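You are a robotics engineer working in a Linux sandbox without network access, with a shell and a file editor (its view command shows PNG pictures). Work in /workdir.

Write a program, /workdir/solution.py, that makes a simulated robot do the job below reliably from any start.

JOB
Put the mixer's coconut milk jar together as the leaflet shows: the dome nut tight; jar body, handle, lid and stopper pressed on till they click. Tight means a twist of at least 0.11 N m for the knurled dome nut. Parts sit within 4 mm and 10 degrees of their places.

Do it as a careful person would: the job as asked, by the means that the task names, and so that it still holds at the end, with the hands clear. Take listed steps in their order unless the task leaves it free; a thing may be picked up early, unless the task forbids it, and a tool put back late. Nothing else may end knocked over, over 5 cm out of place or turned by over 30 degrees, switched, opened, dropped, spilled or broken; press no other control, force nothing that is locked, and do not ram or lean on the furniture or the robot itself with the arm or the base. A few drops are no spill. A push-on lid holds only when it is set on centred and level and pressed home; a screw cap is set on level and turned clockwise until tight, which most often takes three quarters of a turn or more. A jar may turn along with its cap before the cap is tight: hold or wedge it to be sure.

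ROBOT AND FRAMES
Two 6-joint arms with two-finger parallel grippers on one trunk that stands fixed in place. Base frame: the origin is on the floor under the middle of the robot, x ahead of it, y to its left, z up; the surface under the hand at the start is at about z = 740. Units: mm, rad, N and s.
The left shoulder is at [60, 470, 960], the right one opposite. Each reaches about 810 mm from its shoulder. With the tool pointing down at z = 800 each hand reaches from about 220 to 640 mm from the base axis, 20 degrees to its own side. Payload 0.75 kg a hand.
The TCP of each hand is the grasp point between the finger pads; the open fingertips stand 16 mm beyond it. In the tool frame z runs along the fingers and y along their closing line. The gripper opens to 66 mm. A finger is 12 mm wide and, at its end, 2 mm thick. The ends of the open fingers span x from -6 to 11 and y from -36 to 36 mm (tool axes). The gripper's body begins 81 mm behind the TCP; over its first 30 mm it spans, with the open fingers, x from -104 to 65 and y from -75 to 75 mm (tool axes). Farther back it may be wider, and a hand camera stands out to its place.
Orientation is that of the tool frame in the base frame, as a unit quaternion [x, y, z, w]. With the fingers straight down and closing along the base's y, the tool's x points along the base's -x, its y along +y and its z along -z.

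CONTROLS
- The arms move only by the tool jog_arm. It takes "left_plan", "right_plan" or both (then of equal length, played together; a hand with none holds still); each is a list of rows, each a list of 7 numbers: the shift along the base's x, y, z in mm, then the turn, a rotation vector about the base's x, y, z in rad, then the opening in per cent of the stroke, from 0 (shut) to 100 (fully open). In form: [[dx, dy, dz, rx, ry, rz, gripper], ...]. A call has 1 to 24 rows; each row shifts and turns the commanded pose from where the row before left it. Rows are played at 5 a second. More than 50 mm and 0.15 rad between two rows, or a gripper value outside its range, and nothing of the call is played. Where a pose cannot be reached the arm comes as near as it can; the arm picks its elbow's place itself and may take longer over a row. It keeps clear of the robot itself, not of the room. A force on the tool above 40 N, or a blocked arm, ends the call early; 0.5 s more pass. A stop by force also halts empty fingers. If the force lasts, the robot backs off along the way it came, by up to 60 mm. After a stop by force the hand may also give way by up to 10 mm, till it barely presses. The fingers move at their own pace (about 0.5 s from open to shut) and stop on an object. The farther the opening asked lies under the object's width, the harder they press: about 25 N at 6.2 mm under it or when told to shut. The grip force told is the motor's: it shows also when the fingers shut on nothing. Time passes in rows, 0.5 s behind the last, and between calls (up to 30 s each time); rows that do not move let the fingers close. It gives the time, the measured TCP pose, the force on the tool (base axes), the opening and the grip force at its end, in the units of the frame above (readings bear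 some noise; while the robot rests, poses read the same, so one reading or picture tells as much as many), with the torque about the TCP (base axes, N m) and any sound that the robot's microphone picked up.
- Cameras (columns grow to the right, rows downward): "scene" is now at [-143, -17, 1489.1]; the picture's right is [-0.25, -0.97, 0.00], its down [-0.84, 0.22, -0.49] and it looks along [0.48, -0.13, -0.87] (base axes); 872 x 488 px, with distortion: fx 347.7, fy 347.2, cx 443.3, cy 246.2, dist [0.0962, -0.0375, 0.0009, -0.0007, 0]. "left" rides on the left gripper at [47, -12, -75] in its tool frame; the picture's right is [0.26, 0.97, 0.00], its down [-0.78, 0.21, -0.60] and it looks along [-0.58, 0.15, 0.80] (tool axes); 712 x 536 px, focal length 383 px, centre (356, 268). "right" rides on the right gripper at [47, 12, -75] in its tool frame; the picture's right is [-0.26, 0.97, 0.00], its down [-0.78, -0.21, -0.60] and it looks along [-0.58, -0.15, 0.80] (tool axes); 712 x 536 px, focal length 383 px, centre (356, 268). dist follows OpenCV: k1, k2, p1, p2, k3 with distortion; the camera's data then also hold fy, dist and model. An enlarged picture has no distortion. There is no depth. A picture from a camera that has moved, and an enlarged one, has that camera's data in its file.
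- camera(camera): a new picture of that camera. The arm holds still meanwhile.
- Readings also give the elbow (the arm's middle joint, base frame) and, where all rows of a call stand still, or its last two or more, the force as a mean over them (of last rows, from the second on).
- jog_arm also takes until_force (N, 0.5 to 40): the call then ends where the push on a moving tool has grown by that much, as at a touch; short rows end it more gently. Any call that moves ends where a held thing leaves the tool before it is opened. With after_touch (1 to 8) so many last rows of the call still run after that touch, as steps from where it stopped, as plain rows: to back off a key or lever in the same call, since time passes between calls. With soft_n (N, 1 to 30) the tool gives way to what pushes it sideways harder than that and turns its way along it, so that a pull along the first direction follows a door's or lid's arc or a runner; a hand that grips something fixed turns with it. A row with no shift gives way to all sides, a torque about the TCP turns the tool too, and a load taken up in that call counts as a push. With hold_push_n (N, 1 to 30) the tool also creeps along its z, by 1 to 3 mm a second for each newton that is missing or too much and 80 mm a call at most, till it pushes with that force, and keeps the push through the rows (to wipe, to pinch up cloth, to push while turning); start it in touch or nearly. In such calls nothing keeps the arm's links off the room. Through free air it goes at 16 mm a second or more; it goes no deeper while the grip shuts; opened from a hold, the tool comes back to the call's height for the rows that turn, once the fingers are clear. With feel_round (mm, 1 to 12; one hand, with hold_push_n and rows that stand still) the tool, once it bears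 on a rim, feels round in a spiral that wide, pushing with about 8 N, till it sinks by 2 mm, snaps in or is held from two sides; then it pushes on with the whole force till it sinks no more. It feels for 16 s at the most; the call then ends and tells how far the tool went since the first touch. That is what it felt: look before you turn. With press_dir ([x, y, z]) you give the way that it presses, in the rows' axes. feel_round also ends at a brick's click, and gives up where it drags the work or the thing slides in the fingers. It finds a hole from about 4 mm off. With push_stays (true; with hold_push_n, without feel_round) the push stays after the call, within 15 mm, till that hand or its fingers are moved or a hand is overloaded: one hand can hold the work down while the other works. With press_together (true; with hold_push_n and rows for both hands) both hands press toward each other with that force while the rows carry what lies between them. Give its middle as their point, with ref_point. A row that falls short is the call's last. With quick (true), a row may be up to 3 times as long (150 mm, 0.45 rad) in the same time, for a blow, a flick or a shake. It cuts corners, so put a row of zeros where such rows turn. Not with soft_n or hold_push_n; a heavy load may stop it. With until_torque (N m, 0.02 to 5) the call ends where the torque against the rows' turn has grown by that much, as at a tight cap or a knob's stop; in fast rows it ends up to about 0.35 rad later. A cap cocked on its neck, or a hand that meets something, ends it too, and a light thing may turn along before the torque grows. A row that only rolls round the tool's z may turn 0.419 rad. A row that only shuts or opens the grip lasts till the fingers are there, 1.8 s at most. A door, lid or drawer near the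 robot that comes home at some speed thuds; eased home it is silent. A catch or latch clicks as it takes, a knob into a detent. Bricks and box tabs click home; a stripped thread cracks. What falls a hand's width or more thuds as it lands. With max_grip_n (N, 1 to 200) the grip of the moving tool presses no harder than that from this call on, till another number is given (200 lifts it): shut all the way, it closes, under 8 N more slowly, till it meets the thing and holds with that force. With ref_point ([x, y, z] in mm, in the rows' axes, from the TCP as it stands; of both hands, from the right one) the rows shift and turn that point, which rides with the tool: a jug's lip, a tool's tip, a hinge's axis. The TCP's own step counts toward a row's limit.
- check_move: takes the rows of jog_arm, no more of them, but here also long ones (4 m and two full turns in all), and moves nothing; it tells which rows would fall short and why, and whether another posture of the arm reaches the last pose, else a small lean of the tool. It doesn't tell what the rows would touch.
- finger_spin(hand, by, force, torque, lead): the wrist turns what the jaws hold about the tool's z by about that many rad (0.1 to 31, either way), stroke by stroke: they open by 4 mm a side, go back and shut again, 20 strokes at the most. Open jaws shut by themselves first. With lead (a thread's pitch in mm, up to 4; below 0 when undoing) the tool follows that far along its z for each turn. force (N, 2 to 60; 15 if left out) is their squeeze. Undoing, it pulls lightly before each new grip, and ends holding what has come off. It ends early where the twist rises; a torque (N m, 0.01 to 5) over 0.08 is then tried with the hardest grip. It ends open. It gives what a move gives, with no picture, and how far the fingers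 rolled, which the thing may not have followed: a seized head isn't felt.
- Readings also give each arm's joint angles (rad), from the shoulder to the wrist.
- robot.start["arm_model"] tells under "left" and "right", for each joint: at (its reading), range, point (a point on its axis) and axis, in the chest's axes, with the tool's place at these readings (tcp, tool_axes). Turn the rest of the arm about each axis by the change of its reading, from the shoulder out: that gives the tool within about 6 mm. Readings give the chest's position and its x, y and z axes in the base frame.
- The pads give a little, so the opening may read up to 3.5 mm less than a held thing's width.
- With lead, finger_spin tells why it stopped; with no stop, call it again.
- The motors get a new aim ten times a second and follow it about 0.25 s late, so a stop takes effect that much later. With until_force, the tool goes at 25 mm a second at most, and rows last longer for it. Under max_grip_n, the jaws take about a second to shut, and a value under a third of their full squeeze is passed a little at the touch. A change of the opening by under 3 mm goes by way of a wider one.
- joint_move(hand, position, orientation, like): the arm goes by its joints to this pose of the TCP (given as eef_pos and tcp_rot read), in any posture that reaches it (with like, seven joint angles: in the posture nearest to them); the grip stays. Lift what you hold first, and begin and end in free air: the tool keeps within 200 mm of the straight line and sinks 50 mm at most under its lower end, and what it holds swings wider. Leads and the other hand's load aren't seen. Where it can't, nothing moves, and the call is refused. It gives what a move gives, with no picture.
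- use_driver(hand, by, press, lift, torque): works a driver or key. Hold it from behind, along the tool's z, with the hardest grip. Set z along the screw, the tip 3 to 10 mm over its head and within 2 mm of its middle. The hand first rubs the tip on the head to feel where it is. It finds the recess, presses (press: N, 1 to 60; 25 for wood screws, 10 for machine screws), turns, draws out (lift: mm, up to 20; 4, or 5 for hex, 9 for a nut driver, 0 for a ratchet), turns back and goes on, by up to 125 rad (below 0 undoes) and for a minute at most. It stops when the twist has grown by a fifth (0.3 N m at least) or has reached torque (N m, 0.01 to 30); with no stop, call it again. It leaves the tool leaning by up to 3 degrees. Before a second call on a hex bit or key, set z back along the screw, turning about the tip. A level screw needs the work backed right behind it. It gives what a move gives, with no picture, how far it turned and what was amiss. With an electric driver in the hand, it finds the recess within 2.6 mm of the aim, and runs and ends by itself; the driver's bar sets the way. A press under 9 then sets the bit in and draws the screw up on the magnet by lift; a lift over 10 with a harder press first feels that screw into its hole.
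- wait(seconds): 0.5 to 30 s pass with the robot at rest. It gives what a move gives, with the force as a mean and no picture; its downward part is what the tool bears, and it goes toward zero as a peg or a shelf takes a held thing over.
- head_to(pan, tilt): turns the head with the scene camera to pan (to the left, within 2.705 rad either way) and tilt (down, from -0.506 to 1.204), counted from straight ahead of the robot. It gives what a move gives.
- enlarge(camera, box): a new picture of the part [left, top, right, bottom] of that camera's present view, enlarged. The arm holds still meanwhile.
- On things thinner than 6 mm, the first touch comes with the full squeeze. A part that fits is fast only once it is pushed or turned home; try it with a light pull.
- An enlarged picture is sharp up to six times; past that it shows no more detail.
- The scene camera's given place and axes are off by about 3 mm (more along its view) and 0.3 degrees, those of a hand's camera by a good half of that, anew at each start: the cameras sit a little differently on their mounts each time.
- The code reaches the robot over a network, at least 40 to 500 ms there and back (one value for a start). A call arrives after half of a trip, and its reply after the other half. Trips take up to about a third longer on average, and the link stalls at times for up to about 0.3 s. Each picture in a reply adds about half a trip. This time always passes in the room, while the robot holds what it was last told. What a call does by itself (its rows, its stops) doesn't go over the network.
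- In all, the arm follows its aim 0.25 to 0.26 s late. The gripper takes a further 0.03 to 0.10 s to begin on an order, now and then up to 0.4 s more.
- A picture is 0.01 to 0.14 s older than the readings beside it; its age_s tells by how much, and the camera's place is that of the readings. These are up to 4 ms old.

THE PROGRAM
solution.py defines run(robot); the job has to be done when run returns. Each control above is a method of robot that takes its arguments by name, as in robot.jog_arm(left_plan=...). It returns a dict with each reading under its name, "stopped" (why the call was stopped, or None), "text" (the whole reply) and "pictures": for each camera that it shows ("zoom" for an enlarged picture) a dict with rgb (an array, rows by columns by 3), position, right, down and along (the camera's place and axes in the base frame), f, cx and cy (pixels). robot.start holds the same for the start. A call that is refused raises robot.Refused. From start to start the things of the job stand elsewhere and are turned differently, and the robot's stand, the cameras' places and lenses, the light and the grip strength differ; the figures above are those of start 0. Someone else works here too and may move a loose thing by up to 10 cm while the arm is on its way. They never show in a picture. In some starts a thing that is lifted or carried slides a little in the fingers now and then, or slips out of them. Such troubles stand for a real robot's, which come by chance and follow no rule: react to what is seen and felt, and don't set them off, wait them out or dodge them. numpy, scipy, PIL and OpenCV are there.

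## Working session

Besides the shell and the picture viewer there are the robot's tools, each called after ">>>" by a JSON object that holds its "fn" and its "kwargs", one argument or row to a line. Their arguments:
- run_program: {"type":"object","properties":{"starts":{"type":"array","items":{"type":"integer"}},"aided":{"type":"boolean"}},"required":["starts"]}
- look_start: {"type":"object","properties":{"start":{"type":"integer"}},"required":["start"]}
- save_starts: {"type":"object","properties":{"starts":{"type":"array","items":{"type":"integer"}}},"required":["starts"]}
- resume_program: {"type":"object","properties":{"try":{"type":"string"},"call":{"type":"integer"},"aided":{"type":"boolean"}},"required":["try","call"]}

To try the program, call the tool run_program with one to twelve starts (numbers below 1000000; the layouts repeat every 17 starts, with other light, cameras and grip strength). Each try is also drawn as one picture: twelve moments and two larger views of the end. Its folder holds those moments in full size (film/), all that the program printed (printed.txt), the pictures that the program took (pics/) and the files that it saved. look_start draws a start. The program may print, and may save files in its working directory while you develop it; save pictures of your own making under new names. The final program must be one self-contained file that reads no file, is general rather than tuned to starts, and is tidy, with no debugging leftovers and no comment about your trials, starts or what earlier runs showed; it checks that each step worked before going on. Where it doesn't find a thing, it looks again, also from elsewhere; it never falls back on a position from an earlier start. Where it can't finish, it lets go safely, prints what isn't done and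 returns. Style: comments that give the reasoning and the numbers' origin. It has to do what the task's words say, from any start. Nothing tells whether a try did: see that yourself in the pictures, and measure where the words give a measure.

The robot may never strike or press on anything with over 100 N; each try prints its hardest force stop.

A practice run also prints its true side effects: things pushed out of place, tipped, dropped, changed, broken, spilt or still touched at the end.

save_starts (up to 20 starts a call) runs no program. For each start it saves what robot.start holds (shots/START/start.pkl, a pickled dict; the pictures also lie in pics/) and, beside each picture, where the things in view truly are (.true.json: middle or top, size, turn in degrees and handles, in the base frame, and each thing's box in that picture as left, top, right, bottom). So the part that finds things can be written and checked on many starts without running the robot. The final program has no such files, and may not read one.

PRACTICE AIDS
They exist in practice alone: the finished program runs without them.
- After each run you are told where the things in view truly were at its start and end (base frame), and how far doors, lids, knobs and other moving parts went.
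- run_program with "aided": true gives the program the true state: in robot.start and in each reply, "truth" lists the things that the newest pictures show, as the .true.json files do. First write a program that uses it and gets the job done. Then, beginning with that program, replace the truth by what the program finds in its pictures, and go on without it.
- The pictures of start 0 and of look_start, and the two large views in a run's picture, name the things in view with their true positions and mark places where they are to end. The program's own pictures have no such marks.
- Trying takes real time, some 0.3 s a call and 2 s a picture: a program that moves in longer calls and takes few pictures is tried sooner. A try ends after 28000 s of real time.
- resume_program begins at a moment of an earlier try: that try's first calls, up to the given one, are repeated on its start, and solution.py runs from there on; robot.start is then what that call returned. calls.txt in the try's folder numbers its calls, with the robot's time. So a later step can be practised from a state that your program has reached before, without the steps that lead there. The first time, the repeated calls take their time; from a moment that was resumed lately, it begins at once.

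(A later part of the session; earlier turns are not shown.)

```bash
cd /workdir; cut -c1-240 runs/041_start31/log.txt | grep -v "^\[cp" | head -90
```

```text
===== body #152 t0
 PLAN handle 1.4s cost 15.3 [('r', 18, 49, 10, [380.0, -73.0], [0.0, 0.0, 1.0])]
 PLAN handle 1.3s cost 15.2 [('r', 18, 49, 10, [317.0, -138.0], [0.0, 0.0, 1.0])]
 PLAN handle 1.7s cost 27.3 [('l', 62, 41, 41, [462.0, 111.0], [0.9, 0.0, 0.5]), ('r', 20, 29, 30, [382.0, -201.0], [0.0, 0.0, 1.0])]
 PLAN handle 1.0s cost 15.3 [('r', 18, 49, 10, [445.0, -136.0], [0.0, 0.0, 1.0])]
  L1 #154 l 0.3mm 0.3d | foot 0.95/75 1.1mm 0.8d | body 0.90/130 0.6mm 1.2d  
 INSPECT L2 #157 8s body [496.  14. 805.] y162 t0 -> [496.  13. 805.] y165 t0 ['0.78 t0', '0.78 t0', '0.36 t9', '0.35 t2']  TRUE r body [492, 14, 804] y162.0 t0
 PLAN body 2.9s cost 8.1 [('r', 115, 8, 7, [380.0, -138.0], [0.0, 0.0, 1.0])]
  L3 #161 r 0.6mm 0.1d | foot 0.94/47 0.1mm 0.3d | body 0.82/201 4.3mm 8.0d  
  L4 #163 r 0.8mm 0.1d | foot 0.88/58 1.3mm 0.5d | body 0.67/98 3.4mm 0.3d  
  L5 #168 r 0.4mm 0.1d | foot 0.96/47 0.4mm 0.4d | body 0.54/85 1.6mm 0.3d  
  L6 #175 r 1.8mm 0.2d | foot 0.88/130 0.2mm 0.4d | body 0.62/340 3.0mm 0.9d  
 TOOK w4.2 q [ 0.79  0.95  0.67  0.01  1.43 -2.02] inhand [-1.7  2.4 -2.4 -0.7  0.1 -0.6] [494.   9. 827.] y174 t1  TRUE r body [489, 11, 827] y164.0 t1
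  L7 #179 r 1.3mm 0.2d | foot 0.77/232 0.4mm 0.4d | body 0.73/372 0.5mm 0.7d off [  0.4  -1.5 103.7] rot [-0.4  0.5 -0.5]  TRUE r foot [376, -137, 779] y0.0 t0 | r body [367, -136, 934] y170.0 t1
 INSERT q [ 0.72  0.14  1.66  0.06  1.25 -2.22]
  L8 #182 r 0.3mm 0.1d | foot 0.80/231 0.3mm 0.0d | body 0.73/370 0.1mm 0.4d off [  0.1  -2.  103.3] rot [-0.5  0.5 -0.8]  TRUE r foot [376, -137, 779] y0.0 t0 | r body [366, -137, 933] y170.0 t1
  L9 #186 r 0.5mm 0.1d | foot 0.77/246 0.7mm 0.0d | body 0.70/375 0.3mm 0.2d off [ 0.6  2.3 99.6] rot [0.5 0.  0. ]  TRUE r foot [376, -137, 779] y0.0 t0 | r body [366, -134, 930] y171.0 t0
  L10 #193 r 0.1mm 0.1d | foot 0.78/242 0.3mm 0.1d | body 0.74/375 0.3mm 0.4d off [ 0.5 -0.7 98.7] rot [-0.2  0.  -0.2]  TRUE r foot [376, -137, 779] y0.0 t0 | r body [366, -136, 929] y171.0 t0
  L11 #197 r 0.2mm 0.0d | foot 0.78/280 0.3mm 0.1d | body 0.67/332 0.8mm 0.6d off [ 0.8 -0.7 82.5] rot [-0.6  0.1 -0.6]  TRUE r foot [376, -137, 779] y0.0 t0 | r body [366, -135, 912] y172.0 t0
  L12 #201 r 0.3mm 0.1d | foot 0.87/343 0.2mm 0.0d | body 0.68/352 0.4mm 0.6d off [-1.  -0.1 12. ] rot [-0.3  0.5 -0.7]  TRUE r foot [376, -137, 779] y0.0 t0 | r body [365, -135, 842] y172.0 t0
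  L13 #208 r 0.3mm 0.2d | foot 0.87/344 0.3mm 0.0d | body 0.68/353 0.3mm 1.0d off [ 1.  -0.6 11.9] rot [-0.4 -0.1 -0.8]  TRUE r foot [376, -137, 779] y0.0 t0 | r body [367, -135, 842] y173.0 t0
  L14 #212 r 0.1mm 0.1d | foot 0.88/348 0.1mm 0.0d | body 0.69/362 0.3mm 1.4d off [ 0.   0.3 12.1] rot [-0.3 -0.1 -1.5]  TRUE r foot [376, -137, 779] y0.0 t0 | r body [366, -135, 842] y174.0 t0
  L15 #216 r 0.2mm 0.1d | foot 0.75/319 0.5mm 0.0d | body 0.62/300 1.2mm 0.5d off [-0.3  0.   1.7] rot [ 0.2  0.2 -0.8]  TRUE r foot [376, -137, 779] y0.0 t0 | r body [366, -136, 832] y175.0 t0
  #217 heard: snap [array([ 3.9, -0.5,  7.9])]
  press 4 [ 3.9 -0.5  7.9] [ 369.8 -192.3  879.2] w 4.3  TRUE r foot [376, -137, 779] y0.0 t0 | r body [366, -136, 831] y175.0 t0
  press 1 [-0.1 -1.8  3.7] [ 369.7 -192.2  879.2] w 4.3  TRUE r foot [376, -137, 779] y0.0 t0 | r body [366, -136, 831] y175.0 t0
  L16 #225 r 0.5mm 0.2d | foot 0.69/350 0.2mm 0.1d | body 0.72/456 0.2mm 0.3d off [ 0.1 -0.1  0. ] rot [0.1 0.2 0.2]  TRUE r foot [376, -137, 779] y0.0 t0 | r body [366, -136, 831] y175.0 t0
 DONE ((np.float64(0.7209551203093103), np.float64(456.59999999999957)), array([ 0.07, -0.14,  0.01]), 0.26298150033320894)  TRUE r foot [376, -137, 779] y0.0 t0 | r body [366, -136, 831] y175.0 t0
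===== handle #225 t321
  L17 #227 r 1.0mm 0.0d | body 0.49/63 0.1mm 0.1d | handle 0.93/80 1.8mm 0.3d  
 INSPECT L18 #230 8s handle [ 284. -186.  753.] y131 t59 -> [ 284. -187.  754.] y133 t59 ['0.76 t59', '0.76 t59', '0.29 t88', '0.26 t59']  TRUE handle [279, -187, 755] y131.0 t59
 PLAN handle 0.9s cost 15.0 [('r', 18, 49, 10, [317.0, -136.0], [0.0, 0.0, 1.0])]
  L19 #233 r 0.1mm 0.2d | body 0.79/49 0.4mm 0.4d | handle 0.92/140 1.5mm 0.8d  
  L20 #235 r 0.5mm 0.1d | body 0.74/28 0.0mm 0.1d | handle 0.74/67 1.0mm 0.5d  
  L21 #238 r 0.4mm 0.1d | body 0.44/20 0.1mm 0.3d | handle 0.80/87 1.0mm 2.0d  
  L22 #245 r 0.3mm 0.1d | body 0.47/67 0.1mm 0.4d | handle 0.82/290 0.9mm 0.9d  
 TOOK w19.0 q [ 0.38  0.59  1.99  0.87  1.14 -2.65] inhand [-1.4  1.9 -1.6 -1.3 -0.7  1.2] [ 284. -187.  777.] y135 t59  TRUE handle [279, -188, 778] y134.0 t59
  L23 #249 r 1.6mm 0.2d | body 0.81/200 0.3mm 0.5d | handle 0.82/243 1.5mm 1.1d off [ 0.7 -3.8 53.9] rot [ 0.4 -1.6  4.7]  TRUE r body [366, -136, 831] y175.0 t0 | handle [288, -134, 889] y179.0 t1
 INSERT q [ 1.03  0.18  1.78 -0.2   1.07 -2.09]
  L24 #252 r 0.6mm 0.1d | body 0.85/199 0.2mm 0.1d | handle 0.75/248 1.4mm 1.4d off [ 1.  -3.  54.5] rot [ 0.2 -2.9  4.3]  TRUE r body [366, -136, 831] y175.0 t0 | handle [288, -133, 890] y180.0 t1
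  L25 #256 r 1.0mm 0.2d | body 0.79/192 0.4mm 0.3d | handle 0.67/273 0.8mm 1.1d off [ 0.2  1.2 25.2] rot [ 0.9  0.2 -0.9]  TRUE r body [366, -136, 831] y175.0 t0 | handle [287, -128, 860] y175.0 t2
  L26 #263 r 0.3mm 0.1d | body 0.76/192 0.1mm 0.1d | handle 0.69/249 2.6mm 2.1d off [-0.8 -0.  24.7] rot [ 2.  -0.2 -0.4]  TRUE r body [366, -136, 831] y175.0 t0 | handle [286, -130, 860] y176.0 t2
  L27 #270 r 0.0mm 0.0d | body 0.84/188 0.2mm 0.1d | handle 0.68/244 0.5mm 0.4d off [ 0.5 -0.  25.7] rot [ 2.1 -0.5  0.2]  TRUE r body [366, -136, 831] y175.0 t0 | handle [287, -131, 861] y177.0 t2
  L28 #274 r 0.2mm 0.0d | body 0.84/144 0.1mm 0.1d | handle 0.72/211 1.1mm 0.8d off [ 0.6  1.  16.5] rot [ 0.  -0.5 -0.5]  TRUE r body [366, -135, 831] y175.0 t0 | handle [287, -129, 852] y177.0 t3
  L29 #278 r 0.2mm 0.0d | body 0.82/157 0.1mm 0.1d | handle 0.66/217 1.1mm 0.5d off [ 1.8 -0.3 24.7] rot [ 0.3 -0.4  0.3]  TRUE r body [366, -135, 831] y174.0 t0 | handle [288, -130, 861] y177.0 t3
  L30 #285 r 0.1mm 0.1d | body 0.83/183 0.1mm 0.1d | handle 0.67/245 1.0mm 0.8d off [ 0.2  0.6 25.8] rot [0.9 0.2 0.7]  TRUE r body [366, -135, 831] y174.0 t0 | handle [287, -129, 862] y177.0 t3
  L31 #292 r 0.0mm 0.1d | body 0.83/188 0.0mm 0.1d | handle 0.67/239 0.6mm 0.4d off [-0.3  0.7 26.1] rot [ 1.2  0.2 -0.1]  TRUE r body [366, -135, 831] y174.0 t0 | handle [286, -129, 862] y176.0 t4
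  L32 #296 r 0.1mm 0.0d | body 0.80/140 0.0mm 0.0d | handle 0.67/200 0.7mm 0.5d off [-0.3  0.6 10.6] rot [-0.1  0.2 -0.4]  TRUE r body [366, -135, 831] y175.0 t0 | handle [286, -129, 846] y176.0 t4
  L33 #304 r 0.2mm 0.1d | body 0.86/159 0.2mm 0.2d | handle 0.92/196 0.9mm 1.1d off [0.7 0.2 3. ] rot [ 0.4  1.  -0.2]  TRUE r body [366, -135, 831] y174.0 t0 | handle [287, -127, 836] y174.0 t0
  L34 #306 r 0.2mm 0.0d | body 0.92/75 0.1mm 0.2d | handle 0.91/9 0.0mm 0.1d off [0.8 0.2 3.1] rot [ 0.4  1.  -0.3]  TRUE r body [366, -135, 831] y174.0 t0 | handle [287, -127, 836] y174.0 t0
  #308 heard: snap []
  press 4 [-1.2  0.3  5.3] [ 308.2 -129.1  895.2] w 0.0  TRUE r body [366, -135, 831] y174.0 t0 | handle [287, -127, 835] y174.0 t0
  press 1 [-1.6  0.5  4.8] [ 308.3 -129.2  895.1] w 0.0  TRUE r body [366, -135, 831] y174.0 t0 | handle [287, -127, 835] y174.0 t0
  L35 #314 r 0.7mm 0.1d | body 0.86/161 0.2mm 0.1d | handle 0.92/147 1.7mm 0.3d off [-0.2  0.1  1.5] rot [ 0.1  0.1 -0.3]  TRUE r body [366, -135, 831] y175.0 t0 | handle [287, -128, 835] y174.0 t0
 DONE ((np.float64(0.9239139621780704), np.float64(147.0)), array([-0.15,  0.13,  1.54]), 0.1260874920436405)  TRUE r body [366, -135, 831] y175.0 t0 | handle [287, -128, 835] y174.0 t0
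===== lid #314 t436
  L36 #318 l 1.5mm 0.2d | body 1.00/6 0.0mm 0.0d | lid 0.95/178 1.8mm 2.4d  
 INSPECT L37 #321 3s lid [329. 223. 766.] y-20 t13 -> [329. 223. 766.] y-13 t13 ['0.94 t13', '0.94 t13', '0.60 t167', '0.61 t167']  TRUE ar lid [324, 223, 766] y-167.0 t13
 PLAN lid 2.4s cost 13.4 [('l', 231, 38, 40, [382.0, -137.0], [0.0, 0.0, 1.0])]
  L38 #324 l 0.1mm 0.1d | lid 0.92/477 0.2mm 3.5d  
  L39 #326 l 0.2mm 0.0d | lid 0.89/219 0.8mm 0.9d  
  L40 #329 l 0.3mm 0.0d | lid 0.84/258 0.7mm 1.3d  
  L41 #335 l 0.8mm 0.1d | lid 0.82/715 0.8mm 0.5d  
 TOOK w37.1 q [0.55 0.69 1.59 0.34 1.47 0.07] inhand [-0.8  0.7  0.6 -1.9 -0.  -0.8] [329. 223. 791.] y-13 t13  TRUE ar lid [324, 223, 791] y-167.0 t13
  L42 #340 l 2.0mm 0.2d | body 0.70/106 0.2mm 0.3d | lid 0.85/607 0.2mm 0.2d off [-3.5 -0.2 23.1] rot [0.1 0.4 0. ]  TRUE r body [366, -135, 831] y175.0 t0 | ar lid [374, -137, 913] y-55.0 t0
 INSERT q [1.04 0.81 0.91 0.26 0.79 2.63]
  L43 #343 l 0.6mm 0.1d | body 0.69/104 0.2mm 0.1d | lid 0.85/605 0.0mm 0.1d off [-4.4 -0.1 22.4] rot [0.3 0.3 0. ]  TRUE r body [366, -135, 831] y175.0 t0 | ar lid [373, -137, 912] y-55.0 t0
  L44 #347 l 0.2mm 0.1d | body 0.69/105 0.2mm 0.1d | lid 0.85/607 0.0mm 0.1d off [-1.  -0.3 14.4] rot [ 0.  -0.3 -0. ]  TRUE r body [366, -135, 831] y175.0 t0 | ar lid [377, -137, 904] y-55.0 t0
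  L45 #351 l 0.9mm 0.3d | body 0.70/108 0.1mm 0.2d | lid 0.86/604 0.0mm 0.1d off [ 2.  -1.  13.3] rot [-0.1 -0.5  0. ]  TRUE r body [366, -135, 831] y175.0 t0 | ar lid [379, -137, 905] y-55.0 t1
  L46 #358 l 0.4mm 0.1d | body 0.70/107 0.1mm 0.0d | lid 0.86/605 0.0mm 0.1d off [-0.9  1.  13.4] rot [0.6 0.2 0. ]  TRUE r body [366, -135, 831] y175.0 t0 | ar lid [376, -135, 905] y-55.0 t1
  L47 #362 l 0.4mm 0.1d | body 0.70/71 0.1mm 0.1d | lid 0.86/609 0.0mm 0.1d off [-0.6 -0.2  2.4] rot [-0.  -0.2  0. ]  TRUE r body [366, -135, 831] y175.0 t0 | ar lid [377, -136, 893] y-55.0 t0
  L48 #369 l 2.2mm 0.1d | body 0.79/77 0.1mm 0.1d | lid 0.80/602 1.9mm 0.1d off [-0.3 -0.1  0.2] rot [-0. -0.  0.]  TRUE r body [366, -135, 831] y175.0 t0 | ar lid [377, -136, 892] y-55.0 t0
  L49 #371 l 2.1mm 0.2d | lid 0.88/230 0.8mm 0.1d off [-0.3 -0.2  0.9] rot [-0.1 -0.   0. ]  TRUE r body [366, -135, 831] y175.0 t0 | ar lid [377, -136, 892] y-55.0 t0
  press 4 [-0.7 -0.9  7.9] [ 379.5 -124.   902.1] w 50.2  TRUE r body [366, -135, 831] y175.0 t0 | ar lid [376, -136, 891] y-55.0 t0
  press 8 [ 0.  -0.2 11.5] [ 379.3 -123.5  901.8] w 50.1  TRUE r body [366, -135, 831] y175.0 t0 | ar lid [376, -136, 891] y-55.0 t1
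  #377 heard: snap, pop []
  press 12 [ 1.1 -2.1 15.3] [ 377.5 -121.9  901.6] w 50.1  TRUE r body [365, -134, 831] y174.0 t1 | ar lid [375, -134, 891] y-55.0 t1
  press 16 [ 1.6 -5.3 20.7] [ 375.7 -120.7  902.3] w 49.8  TRUE r body [364, -133, 831] y174.0 t2 | ar lid [373, -132, 891] y-56.0 t2
  press 20 [ 1.1 -4.  24.8] [ 372.6 -119.3  903.5] w 49.9  TRUE r body [363, -132, 832] y173.0 t4 | ar lid [370, -130, 892] y-56.0 t4
  press 24 [-1.9 -0.6 28.9] [ 368.6 -116.3  905. ] w 49.3  TRUE r body [361, -130, 834] y173.0 t6 | ar lid [366, -127, 894] y-57.0 t6
  press 28 [  5.3 -11.6  34.7] [ 365.3 -112.6  906.4] w 49.3  TRUE r body [359, -128, 835] y172.0 t9 | ar lid [362, -122, 895] y-59.0 t9
  press 1 [-5.1  7.8  4.8] [ 364.5 -112.6  906.7] w 49.6  TRUE r body [359, -128, 836] y172.0 t10 | ar lid [362, -123, 896] y-59.0 t10
SETBACK #382 the lid does not click home @ ['fit_part', 'push_home', 'press_home']
SURVEY L50 #391 foot [ 380. -136.  779.] y88 t0; bush [ 292. -340.  763.] y-92 t0; four-a [ 292. -470.  763.] y-90 t0; spacer [ 357. -340.  763.] y-89 t0; two-ar [ 372. -470.  763.] y-90 t0; nut [ 505. -448.  762.] y0 t0; lid [ 380. -136.  
===== lid #391 t549
  L51 #393 r 0.5mm 0.2d | body 0.33/8 0.0mm 0.0d | lid 0.94/168 0.1mm 0.2d off [ 0.3 -0.   0.9] rot [ 0.1 -0.1 -0. ]  TRUE r body [365, -134, 832] y172.0 t0 | ar lid [376, -136, 891] y-59.0 t0
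 INSPECT L52 #396 2s lid [ 380. -136.  891.] y102 t0 -> [ 380. -136.  891.] y109 t0 ['0.92 t0', '0.19 t151']  TRUE ar lid [376, -136, 891] y-59.0 t0
 PLAN lid 8.0s cost 8.5 [('r', 157, 0, 0, [380.0, -136.0], [0.0, 0.0, 1.0])]
  L53 #399 r 0.4mm 0.1d | body 0.00/8 0.0mm 0.0d | lid 0.93/409 0.5mm 2.4d off [-0.2 -1.5  0.9] rot [ 0.3 -0.2 -0. ]  TRUE r body [365, -134, 832] y172.0 t0 | ar lid [376, -136, 891] y-59.0 t0
  L54 #401 r 0.4mm 0.2d | body 0.50/1 0.0mm 0.1d | lid 0.91/199 0.5mm 2.9d off [-0.1 -1.7  1.4] rot [ 0.1 -0.2 -0. ]  TRUE r body [365, -134, 832] y172.0 t0 | ar lid [376, -136, 891] y-59.0 t0
```

```bash
cd /workdir/runs; for d in 008* 009* 01* 02[0-5]* 039* 040* 041*; do echo $d $(stat -c %w $d | cut -c12-19) $(stat -c %y $d/film.png | cut -c12-19) $(wc -l < $d/calls.txt) $(tail -1 $d/calls.txt | cut -d' ' -f2); done; ls -l --time-style=full-iso 041_start31/look0{01,02,10,11,12,13,14,15,50,51}.jpg | cut -c40-; nproc
```

```text
008_start0 16:44:26 00:00:00 147 148.8
009_start23 16:44:26 00:00:00 10 8.7
010_start17 16:44:26 00:00:00 10 10.6
010_start18 16:44:26 00:00:00 10 8.4
010_start19 16:44:26 00:00:00 10 8.4
010_start20 16:44:26 00:00:00 10 8.0
010_start21 16:44:26 00:00:00 10 11.0
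010_start22 16:44:26 00:00:00 10 8.3
010_start24 16:44:26 00:00:00 10 8.5
010_start25 16:44:26 00:00:00 10 10.0
010_start26 16:44:26 00:00:00 10 9.3
010_start27 16:44:26 00:00:00 10 9.4
010_start28 16:44:26 00:00:00 10 8.2
010_start29 16:44:26 00:00:00 10 11.0
011_start30 16:44:26 00:00:00 10 10.0
011_start31 16:44:26 00:00:00 10 10.1
011_start32 16:44:26 00:00:00 10 8.1
011_start33 16:44:26 00:00:00 10 11.1
012_start17 16:57:39 00:00:00 39 61.2
013_start17 16:59:54 00:00:00 74 117.1
014_start17 17:02:15 00:00:00 171 257.9
015_start17 17:05:58 00:00:00 180 268.7
016_start17 17:09:12 00:00:00 179 272.7
017_start24 17:13:54 00:00:00 9 7.9
018_start17 17:14:39 00:00:00 183 325.4
019_start17 17:17:48 00:00:00 248 361.2
020_start17 17:22:54 00:00:00 95 179.3
020_start18 17:22:55 00:00:00 95 157.4
020_start19 17:22:56 00:00:00 95 158.8
021_start17 17:27:09 00:00:00 12 12.7
022_start17 17:28:47 00:00:00 127 169.0
023_start17 17:33:29 00:00:00 176 239.2
024_start17 17:39:06 00:00:00 244 401.3
025_start17 17:46:32 00:00:00 246 379.0
039_start31 19:20:25 00:00:00 268 385.2
040_start31 19:40:22 00:00:00 458 682.7
041_start31 20:13:39 00:00:00 427 621.4
-21 20:14:04.488040352 +0000 041_start31/look001.jpg
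-21 20:14:20.572564611 +0000 041_start31/look002.jpg
-21 20:16:14.984040352 +0000 041_start31/look010.jpg
-21 20:16:29.084532340 +0000 041_start31/look011.jpg
-21 20:16:44.780040352 +0000 041_start31/look012.jpg
-21 20:17:08.184040352 +0000 041_start31/look013.jpg
-21 20:17:24.336654048 +0000 041_start31/look014.jpg
-21 20:17:40.404040352 +0000 041_start31/look015.jpg
-21 20:24:50.312040352 +0000 041_start31/look050.jpg
-21 20:25:02.788085464 +0000 041_start31/look051.jpg
2
```

>>> {"fn": "run_program", "kwargs": {
  "starts": [17,18,19,20,24,31],
  "aided": true
}}

```text
start 17: the program ran to its end; ended at 1134 s after 578 calls; force stops 3, the hardest at 40 N; side effects: mj beater high is still touched; mj nut is still touched; picture: runs/042_start17/film.png
truly, at the start (base frame, mm): jar foot middle [456.0, -72.0, 779.0], turned -103.0 degrees; black seal bush middle [328.0, -251.0, 763.0], turned -86.0 degrees; four-armed beater middle [337.0, -380.0, 763.0], turned -86.0 degrees; brass spacer middle [393.0, -246.0, 763.0], turned -86.0 degrees; two-armed beater middle [417.0, -375.0, 763.0], turned -86.0 degrees; red gasket middle [503.0, -368.0, 756.0], turned -108.0 degrees; filter sleeve middle [534.0, 298.0, 801.0], turned 103.0 degrees; knurled dome nut middle [282.0, -247.0, 762.0], turned -24.0 degrees; jar body middle [520.0, 152.0, 804.0], turned -97.0 degrees; jar handle middle [355.0, -30.0, 755.0], turned -164.0 degrees; milk jar lid middle [392.0, 292.0, 767.0], turned -97.0 degrees; white stopper middle [473.0, -250.0, 768.0], turned -171.0 degrees; beater parts board middle [433.0, -319.0, 753.0], turned -86.0 degrees; jar parts board middle [458.0, 216.0, 788.0], turned -97.0 degrees
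truly, at the end (base frame, mm): jar foot middle [330.0, -76.0, 779.0], turned 107.0 degrees; black seal bush middle [330.0, -75.0, 778.0], turned 139.0 degrees; four-armed beater middle [330.0, -75.0, 787.0], turned 108.0 degrees; brass spacer middle [330.0, -75.0, 795.0], turned -143.0 degrees; two-armed beater middle [330.0, -76.0, 803.0], turned 106.0 degrees; red gasket middle [503.0, -368.0, 756.0], turned -108.0 degrees; filter sleeve middle [536.0, 304.0, 801.0], turned 101.0 degrees; knurled dome nut middle [330.0, -76.0, 817.0], turned 170.0 degrees; jar body middle [517.0, 159.0, 804.0], turned -100.0 degrees; jar handle middle [307.0, 71.0, 751.0], turned 109.0 degrees; milk jar lid middle [394.0, 302.0, 767.0], turned -99.0 degrees; white stopper middle [473.0, -251.0, 768.0], turned -171.0 degrees; beater parts board middle [433.0, -319.0, 753.0], turned -86.0 degrees; jar parts board middle [457.0, 225.0, 788.0], turned -100.0 degrees
bush four spac two- the foot is not where it was
the foot is not where it was
the foot is nowhere to be seen
the foot is nowhere to be seen
the foot is nowhere to be seen
the foot is nowhere to be seen
Giving up: too many setbacks
the foot is out of sight
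the right arm was stopped: stopped in row 19 (right hand): the force on the tool passed its limit at 40 N (the readings are from after the stop); the commanded pose is now the measured one
the right arm was stopped: stopped in row 19 (right hand): the force on the tool passed its limit at 40 N (the readings are from after the stop); the commanded pose is now the measured one
solution.py:819: RuntimeWarning: overflow encountered in multiply
  off_sign = cv2.distanceTransform(1 - signs, cv2.DIST_L2, 3) * colours.shrink / picture.f
the foot is out of sight
the right arm was stopped: stopped in row 19 (right hand): the force on the tool passed its limit at 40 N (the readings are from after the stop); the commanded pose is now the measured one
the foot is out of sight
Giving up: too many setbacks
Not done: these parts are not fitted: nut, gasket, sleeve, body, handle, lid, stopper

start 18: the program ran to its end; ended at 954 s after 530 calls; force stops 1, the hardest at 40 N; side effects: mj beater low is still touched; mj spacer is still touched; mj nut is still touched; picture: runs/042_start18/film.png
truly, at the start (base frame, mm): jar foot middle [476.0, -47.0, 779.0], turned -91.0 degrees; black seal bush middle [338.0, -240.0, 763.0], turned -90.0 degrees; four-armed beater middle [338.0, -370.0, 763.0], turned -90.0 degrees; brass spacer middle [403.0, -240.0, 763.0], turned -90.0 degrees; two-armed beater middle [418.0, -370.0, 763.0], turned -90.0 degrees; red gasket middle [335.0, -142.0, 744.0], turned 79.0 degrees; filter sleeve middle [323.0, 110.0, 801.0], turned -59.0 degrees; knurled dome nut middle [582.0, -81.0, 750.0], turned 82.0 degrees; jar body middle [506.0, 353.0, 799.0], turned -157.0 degrees; jar handle middle [629.0, 198.0, 751.0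], turned 90.0 degrees; milk jar lid middle [320.0, 266.0, 767.0], turned 178.0 degrees; white stopper middle [479.0, -481.0, 755.0], turned 144.0 degrees; jar parts board middle [411.0, 179.0, 788.0], turned -93.0 degrees; beater parts board middle [438.0, -315.0, 753.0], turned -90.0 degrees
truly, at the end (base frame, mm): jar foot middle [470.0, -131.0, 779.0], turned 63.0 degrees; black seal bush middle [470.0, -132.0, 778.0], turned -174.0 degrees; four-armed beater middle [469.0, -131.0, 787.0], turned 159.0 degrees; brass spacer middle [470.0, -131.0, 795.0], turned 86.0 degrees; two-armed beater middle [470.0, -131.0, 803.0], turned 62.0 degrees; red gasket middle [335.0, -142.0, 744.0], turned 79.0 degrees; filter sleeve middle [323.0, 110.0, 801.0], turned -59.0 degrees; knurled dome nut middle [470.0, -131.0, 817.0], turned 66.0 degrees; jar body middle [506.0, 353.0, 799.0], turned -157.0 degrees; jar handle middle [629.0, 198.0, 751.0], turned 90.0 degrees; milk jar lid middle [320.0, 266.0, 767.0], turned 178.0 degrees; white stopper middle [479.0, -481.0, 755.0], turned 144.0 degrees; beater parts board middle [438.0, -313.0, 753.0], turned -90.0 degrees; jar leaflet middle [764.0, -73.0, 873.0], turned -87.0 degrees; jar parts board middle [411.0, 179.0, 788.0], turned -93.0 degrees
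bush four spac two- the foot is not where it was
the foot is not where it was
solution.py:819: RuntimeWarning: overflow encountered in multiply
  off_sign = cv2.distanceTransform(1 - signs, cv2.DIST_L2, 3) * colours.shrink / picture.f
the foot is nowhere to be seen
the foot is nowhere to be seen
the foot is nowhere to be seen
the foot is nowhere to be seen
Giving up: too many setbacks
the foot is out of sight
the foot is out of sight
the foot is out of sight
the foot is out of sight
the foot is out of sight
the right arm was stopped: stopped in row 18 (right hand): the force on the tool passed its limit at 40 N (the readings are from after the stop); the commanded pose is now the measured one
Giving up: too many setbacks
Not done: these parts are not fitted: nut, gasket, sleeve, body, handle, lid, stopper

start 19: the program ran to its end; ended at 924 s after 742 calls; force stops 0; side effects: mj gasket on the floor; picture: runs/042_start19/film.png
truly, at the start (base frame, mm): jar foot middle [361.0, -80.0, 779.0], turned -106.0 degrees; black seal bush middle [309.0, -264.0, 763.0], turned -88.0 degrees; four-armed beater middle [314.0, -394.0, 763.0], turned -88.0 degrees; brass spacer middle [374.0, -262.0, 763.0], turned -88.0 degrees; two-armed beater middle [393.0, -391.0, 763.0], turned -88.0 degrees; red gasket middle [536.0, -416.0, 756.0], turned 146.0 degrees; filter sleeve middle [501.0, 348.0, 795.0], turned 135.0 degrees; knurled dome nut middle [470.0, -154.0, 752.0], turned -4.0 degrees; jar body middle [555.0, 109.0, 804.0], turned 116.0 degrees; jar handle middle [487.0, -2.0, 755.0], turned -22.0 degrees; milk jar lid middle [361.0, 208.0, 767.0], turned 98.0 degrees; white stopper middle [624.0, -102.0, 756.0], turned 77.0 degrees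; jar parts board middle [438.0, 180.0, 788.0], turned -90.0 degrees; beater parts board middle [412.0, -335.0, 753.0], turned -88.0 degrees
truly, at the end (base frame, mm): jar foot middle [289.0, -48.0, 779.0], turned 47.0 degrees; black seal bush middle [289.0, -47.0, 778.0], turned 130.0 degrees; four-armed beater middle [289.0, -48.0, 787.0], turned 136.0 degrees; two-armed beater middle [289.0, -48.0, 803.0], turned 46.0 degrees; red gasket middle [-4.0, -399.0, 72.0], turned -15.0 degrees; filter sleeve middle [501.0, 348.0, 795.0], turned 135.0 degrees; knurled dome nut middle [289.0, -48.0, 817.0], turned 158.0 degrees; jar body middle [555.0, 109.0, 804.0], turned 116.0 degrees; jar handle middle [487.0, -2.0, 755.0], turned -22.0 degrees; milk jar lid middle [361.0, 208.0, 767.0], turned 98.0 degrees; white stopper middle [624.0, -102.0, 756.0], turned 77.0 degrees; beater parts board middle [410.0, -336.0, 753.0], turned -88.0 degrees
bush four spac two- the nut is not where it was
the nut is not where it was
the nut is not where it was
the nut is not where it was
the nut is not where it was
nut the gasket catches on its way down
no hand has a way to bring the gasket to its place
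the right arm cannot reach that far
the right arm cannot reach that far
the right arm cannot reach that far
the right arm cannot reach that far
Giving up: too many setbacks
the right arm cannot reach that far
the right arm cannot reach that far
the right arm cannot reach that far
the right arm cannot reach that far
the right arm cannot reach that far
the right arm cannot reach that far
Giving up: too many setbacks
Not done: these parts are not fitted: gasket, sleeve, body, handle, lid, stopper

start 20: the program ran to its end; ended at 326 s after 228 calls; force stops 0; side effects: none; picture: runs/042_start20/film.png
truly, at the start (base frame, mm): jar foot middle [423.0, -125.0, 779.0], turned 1.0 degrees; black seal bush middle [407.0, -257.0, 763.0], turned -95.0 degrees; four-armed beater middle [395.0, -386.0, 763.0], turned -95.0 degrees; brass spacer middle [472.0, -263.0, 763.0], turned -95.0 degrees; two-armed beater middle [475.0, -394.0, 763.0], turned -95.0 degrees; red gasket middle [646.0, -437.0, 754.0], turned 23.0 degrees; filter sleeve middle [627.0, 240.0, 801.0], turned -24.0 degrees; knurled dome nut middle [547.0, -449.0, 762.0], turned -49.0 degrees; jar body middle [608.0, 77.0, 804.0], turned 155.0 degrees; jar handle middle [386.0, 9.0, 763.0], turned 100.0 degrees; milk jar lid middle [468.0, 265.0, 767.0], turned -97.0 degrees; white stopper middle [635.0, -64.0, 756.0], turned -132.0 degrees; beater parts board middle [500.0, -341.0, 753.0], turned -95.0 degrees; jar parts board middle [501.0, 144.0, 788.0], turned -88.0 degrees
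truly, at the end (base frame, mm): jar foot middle [299.0, -67.0, 779.0], turned -10.0 degrees; black seal bush middle [299.0, -68.0, 778.0], turned -41.0 degrees; four-armed beater middle [300.0, -67.0, 808.0], turned -75.0 degrees; brass spacer middle [472.0, -263.0, 763.0], turned -95.0 degrees; two-armed beater middle [475.0, -394.0, 763.0], turned -95.0 degrees; red gasket middle [646.0, -437.0, 754.0], turned 23.0 degrees; filter sleeve middle [627.0, 240.0, 801.0], turned -24.0 degrees; knurled dome nut middle [547.0, -449.0, 762.0], turned -49.0 degrees; jar body middle [608.0, 77.0, 804.0], turned 155.0 degrees; jar handle middle [386.0, 9.0, 763.0], turned 100.0 degrees; milk jar lid middle [468.0, 265.0, 767.0], turned -97.0 degrees; white stopper middle [635.0, -64.0, 756.0], turned -132.0 degrees; beater parts board middle [500.0, -341.0, 753.0], turned -95.0 degrees
truly, parts that move: brown carton back top flap turns from 90 (shut) to 0 (open) degrees: 0 at the start, 0 to 0 on the way, 0 at the end; brown carton right bottom flap turns from 90 (shut) to 0 (open) degrees: -0 at the start, -0 to -0 on the way, -0 at the end; brown carton back bottom flap turns from 90 (shut) to 0 (open) degrees: 0 at the start, 0 to 0 on the way, 0 at the end; brown carton right top flap turns from 90 (shut) to 0 (open) degrees: -0 at the start, -0 to -0 on the way, -0 at the end; brown carton right wall turns from 90 (shut) to 0 (open) degrees: 2 at the start, 2 to 2 on the way, 2 at the end
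bush the four-armed beater is not in its seat
the four-armed beater is not where it was
the four-armed beater is not where it was
the four-armed beater is not where it was
the four-armed beater is not where it was
the four-armed beater is not where it was
Giving up: too many setbacks
Not done: these parts are not fitted: four-armed beater, spacer, two-armed beater, nut, gasket, sleeve, body, handle, lid, stopper

start 24: the program ran to its end; ended at 373 s after 289 calls; force stops 0; side effects: none; picture: runs/042_start24/film.png
truly, at the start (base frame, mm): jar foot middle [469.0, -154.0, 779.0], turned -78.0 degrees; black seal bush middle [288.0, -290.0, 763.0], turned -90.0 degrees; four-armed beater middle [288.0, -420.0, 763.0], turned -90.0 degrees; brass spacer middle [353.0, -290.0, 763.0], turned -90.0 degrees; two-armed beater middle [368.0, -420.0, 763.0], turned -90.0 degrees; red gasket middle [492.0, -373.0, 756.0], turned -175.0 degrees; filter sleeve middle [529.0, 289.0, 795.0], turned 100.0 degrees; knurled dome nut middle [573.0, -474.0, 750.0], turned 150.0 degrees; jar body middle [463.0, 40.0, 804.0], turned -111.0 degrees; jar handle middle [351.0, 28.0, 763.0], turned -174.0 degrees; milk jar lid middle [385.0, 242.0, 767.0], turned -76.0 degrees; white stopper middle [570.0, -263.0, 756.0], turned 157.0 degrees; jar parts board middle [380.0, 128.0, 788.0], turned -88.0 degrees; beater parts board middle [388.0, -365.0, 753.0], turned -90.0 degrees; jar leaflet middle [701.0, -112.0, 873.0], turned -92.0 degrees
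truly, at the end (base frame, mm): jar foot middle [294.0, -112.0, 779.0], turned -74.0 degrees; four-armed beater middle [295.0, -111.0, 787.0], turned -73.0 degrees; two-armed beater middle [295.0, -112.0, 803.0], turned -165.0 degrees; red gasket middle [492.0, -373.0, 756.0], turned -175.0 degrees; filter sleeve middle [529.0, 289.0, 795.0], turned 100.0 degrees; knurled dome nut middle [573.0, -474.0, 750.0], turned 150.0 degrees; jar body middle [463.0, 40.0, 804.0], turned -111.0 degrees; jar handle middle [351.0, 28.0, 763.0], turned -174.0 degrees; milk jar lid middle [385.0, 242.0, 767.0], turned -76.0 degrees; white stopper middle [570.0, -263.0, 756.0], turned 157.0 degrees; beater parts board middle [388.0, -365.0, 753.0], turned -90.0 degrees; red tape gun middle [522.0, 568.0, 769.0], turned 0.0 degrees
bush four spac two- no hand has a way to bring the nut to its place
no hand has a way to bring the nut to its place
no hand has a way to bring the nut to its place
no hand has a way to bring the nut to its place
no hand has a way to bring the nut to its place
no hand has a way to bring the nut to its place
Giving up: too many setbacks
Not done: these parts are not fitted: nut, gasket, sleeve, body, handle, lid, stopper

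start 31: the program ran to its end; ended at 982 s after 497 calls; force stops 2, the hardest at 40 N; side effects: mj beater high is still touched; mj nut is still touched; picture: runs/042_start31/film.png
truly, at the start (base frame, mm): jar foot middle [465.0, -181.0, 779.0], turned -10.0 degrees; black seal bush middle [288.0, -340.0, 763.0], turned -90.0 degrees; four-armed beater middle [288.0, -470.0, 763.0], turned -90.0 degrees; brass spacer middle [353.0, -340.0, 763.0], turned -90.0 degrees; two-armed beater middle [368.0, -470.0, 763.0], turned -90.0 degrees; red gasket middle [489.0, -542.0, 754.0], turned -39.0 degrees; filter sleeve middle [474.0, 260.0, 789.0], turned -120.0 degrees; knurled dome nut middle [502.0, -448.0, 762.0], turned 6.0 degrees; jar body middle [492.0, 14.0, 804.0], turned 162.0 degrees; jar handle middle [279.0, -187.0, 755.0], turned 131.0 degrees; milk jar lid middle [324.0, 223.0, 766.0], turned -167.0 degrees; white stopper middle [415.0, -435.0, 768.0], turned -95.0 degrees; jar parts board middle [365.0, 84.0, 788.0], turned -89.0 degrees; beater parts board middle [388.0, -415.0, 753.0], turned -90.0 degrees; jar leaflet middle [715.0, -239.0, 873.0], turned -85.0 degrees
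truly, at the end (base frame, mm): jar foot middle [388.0, -137.0, 779.0], turned -168.0 degrees; black seal bush middle [387.0, -136.0, 778.0], turned 134.0 degrees; four-armed beater middle [388.0, -137.0, 787.0], turned -163.0 degrees; brass spacer middle [388.0, -137.0, 795.0], turned 130.0 degrees; two-armed beater middle [388.0, -137.0, 803.0], turned -76.0 degrees; red gasket middle [489.0, -542.0, 754.0], turned -39.0 degrees; filter sleeve middle [474.0, 260.0, 789.0], turned -120.0 degrees; knurled dome nut middle [388.0, -137.0, 817.0], turned -114.0 degrees; jar body middle [492.0, 14.0, 804.0], turned 162.0 degrees; jar handle middle [279.0, -187.0, 755.0], turned 131.0 degrees; milk jar lid middle [324.0, 223.0, 766.0], turned -167.0 degrees; white stopper middle [415.0, -435.0, 768.0], turned -95.0 degrees; jar parts board middle [365.0, 84.0, 788.0], turned -89.0 degrees; beater parts board middle [388.0, -415.0, 753.0], turned -90.0 degrees; jar leaflet middle [715.0, -239.0, 873.0], turned -85.0 degrees; red tape gun middle [522.0, 518.0, 769.0], turned 0.0 degrees
truly, parts that move: brown carton right bottom flap turns from 90 (shut) to 0 (open) degrees: -0 at the start, -0 to -0 on the way, -0 at the end; brown carton back bottom flap turns from 90 (shut) to 0 (open) degrees: 0 at the start, 0 to 0 on the way, 0 at the end; brown carton right wall turns from 90 (shut) to 0 (open) degrees: 2 at the start, 2 to 2 on the way, 2 at the end
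bush four spac two- the foot is not where it was
the foot is not where it was
the foot is nowhere to be seen
the foot is nowhere to be seen
the foot is nowhere to be seen
the foot is nowhere to be seen
Giving up: too many setbacks
the right arm was stopped: stopped in row 17 (right hand): the force on the tool passed its limit at 40 N (the readings are from after the stop); the commanded pose is now the measured one
the foot is out of sight
the foot is out of sight
the right arm was stopped: stopped in row 17 (right hand): the force on the tool passed its limit at 40 N (the readings are from after the stop); the commanded pose is now the measured one
the foot is out of sight
the foot is out of sight
Giving up: too many setbacks
Not done: these parts are not fitted: nut, gasket, sleeve, body, handle, lid, stopper
```

```bash
awk 'NR%5==1' /tmp/mon.txt; cd /workdir/runs; for d in 042*; do echo "## $d"; grep -E "SETBACK|END|=====|Error|STOP" $d/log.txt | cut -c1-170 | sed 's/===== /=/' | tr '\n' ';' | sed 's/;SETB/\n SETB/g'; echo; done
```

```text
bash: line 338: setsid: command not found
## 042_start17
=bush #43 t90;=four-armed beater #94 t152;=spacer #151 t217;=two-armed beater #214 t302;=nut #264 t360
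 SETBACK #382 the foot is not where it was @ ['fit_part', 'tighten', 'expect'];=nut #392 t596
 SETBACK #415 the foot is not where it was @ ['fit_part', 'insert', 'watch', 'expect'];=nut #423 t644
 SETBACK #441 the foot is nowhere to be seen @ ['fit_part', 'inspect', 'hunt'];=nut #450 t703
 SETBACK #468 the foot is nowhere to be seen @ ['fit_part', 'inspect', 'hunt'];=nut #477 t760
 SETBACK #495 the foot is nowhere to be seen @ ['fit_part', 'inspect', 'hunt'];=nut #504 t818
 SETBACK #522 the foot is nowhere to be seen @ ['fit_part', 'inspect', 'hunt'];END t869 calls 522 cpu 219 mem 411 catches [];  #535 STOP stopped in row 19 (right hand): the force on the tool passed its limit at 40 N (the readings are from after the stop); the commanded pose is now the measured ;  #545 STOP stopped in row 19 (right hand): the force on the tool passed its limit at 40 N (the readings are from after the stop); the commanded pose is now the measured ;  #566 STOP stopped in row 19 (right hand): the force on the tool passed its limit at 40 N (the readings are from after the stop); the commanded pose is now the measured ;
## 042_start18
=bush #45 t87;=four-armed beater #89 t132;=spacer #124 t164;=two-armed beater #160 t203;=nut #194 t238
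 SETBACK #329 the foot is not where it was @ ['fit_part', 'tighten', 'expect'];=nut #339 t474
 SETBACK #365 the foot is not where it was @ ['fit_part', 'insert', 'watch', 'expect'];=nut #373 t518
 SETBACK #391 the foot is nowhere to be seen @ ['fit_part', 'inspect', 'hunt'];=nut #400 t568
 SETBACK #418 the foot is nowhere to be seen @ ['fit_part', 'inspect', 'hunt'];=nut #427 t617
 SETBACK #445 the foot is nowhere to be seen @ ['fit_part', 'inspect', 'hunt'];=nut #454 t667
 SETBACK #472 the foot is nowhere to be seen @ ['fit_part', 'inspect', 'hunt'];END t709 calls 472 cpu 199 mem 432 catches [];  #529 STOP stopped in row 18 (right hand): the force on the tool passed its limit at 40 N (the readings are from after the stop); the commanded pose is now the measured ;
## 042_start19
=bush #44 t86;=four-armed beater #88 t130;=spacer #136 t172;=two-armed beater #180 t215;=nut #228 t261
 SETBACK #236 the nut is not where it was @ ['fit_part', 'fetch', 'take', 'expect'];=nut #245 t283
 SETBACK #253 the nut is not where it was @ ['fit_part', 'fetch', 'take', 'expect'];=nut #262 t311
 SETBACK #270 the nut is not where it was @ ['fit_part', 'fetch', 'take', 'expect'];=nut #279 t336
 SETBACK #316 the nut is not where it was @ ['fit_part', 'fetch', 'take', 'expect'];=nut #325 t393
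 SETBACK #333 the nut is not where it was @ ['fit_part', 'fetch', 'take', 'expect'];=nut #342 t417;=gasket #522 t676
 SETBACK #725 the gasket catches on its way down @ ['fit_part', 'insert'];=gasket #733 t879
 SETBACK #733 no hand has a way to bring the gasket to its place @ ['fit_part', 'fetch', 'plan'];END t879 calls 733 cpu 296 mem 431 catches [];
## 042_start20
=bush #45 t80;=four-armed beater #102 t131
 SETBACK #143 the four-armed beater is not in its seat @ ['fit_part', 'confirm'];=four-armed beater #152 t175
 SETBACK #157 the four-armed beater is not where it was @ ['fit_part', 'fetch', 'inspect'];=four-armed beater #166 t198
 SETBACK #175 the four-armed beater is not where it was @ ['fit_part', 'fetch', 'inspect'];=four-armed beater #184 t230
 SETBACK #193 the four-armed beater is not where it was @ ['fit_part', 'fetch', 'inspect'];=four-armed beater #202 t264
 SETBACK #208 the four-armed beater is not where it was @ ['fit_part', 'fetch', 'inspect'];=four-armed beater #218 t294
 SETBACK #227 the four-armed beater is not where it was @ ['fit_part', 'fetch', 'inspect'];END t317 calls 227 cpu 164 mem 432 catches [];
## 042_start24
=bush #44 t87;=four-armed beater #92 t136;=spacer #134 t175;=two-armed beater #165 t212;=nut #213 t257
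 SETBACK #218 no hand has a way to bring the nut to its place @ ['fit_part', 'fetch', 'plan'];=nut #227 t278
 SETBACK #232 no hand has a way to bring the nut to its place @ ['fit_part', 'fetch', 'plan'];=nut #241 t301
 SETBACK #246 no hand has a way to bring the nut to its place @ ['fit_part', 'fetch', 'plan'];=nut #255 t321
 SETBACK #260 no hand has a way to bring the nut to its place @ ['fit_part', 'fetch', 'plan'];=nut #269 t339
 SETBACK #274 no hand has a way to bring the nut to its place @ ['fit_part', 'fetch', 'plan'];=nut #283 t356
 SETBACK #288 no hand has a way to bring the nut to its place @ ['fit_part', 'fetch', 'plan'];END t364 calls 288 cpu 177 mem 416 catches [];
## 042_start31
=bush #42 t80;=four-armed beater #87 t136;=spacer #118 t174;=two-armed beater #163 t227;=nut #207 t286
 SETBACK #318 the foot is not where it was @ ['fit_part', 'tighten', 'expect'];=nut #328 t509
 SETBACK #349 the foot is not where it was @ ['fit_part', 'insert', 'watch', 'expect'];=nut #357 t558
 SETBACK #371 the foot is nowhere to be seen @ ['fit_part', 'inspect', 'hunt'];=nut #380 t602
 SETBACK #394 the foot is nowhere to be seen @ ['fit_part', 'inspect', 'hunt'];=nut #403 t645
 SETBACK #417 the foot is nowhere to be seen @ ['fit_part', 'inspect', 'hunt'];=nut #426 t688
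 SETBACK #440 the foot is nowhere to be seen @ ['fit_part', 'inspect', 'hunt'];END t723 calls 440 cpu 250 mem 594 catches [];  #442 STOP stopped in row 17 (right hand): the force on the tool passed its limit at 40 N (the readings are from after the stop); the commanded pose is now the measured ;  #474 STOP stopped in row 17 (right hand): the force on the tool passed its limit at 40 N (the readings are from after the stop); the commanded pose is now the measured ;
```

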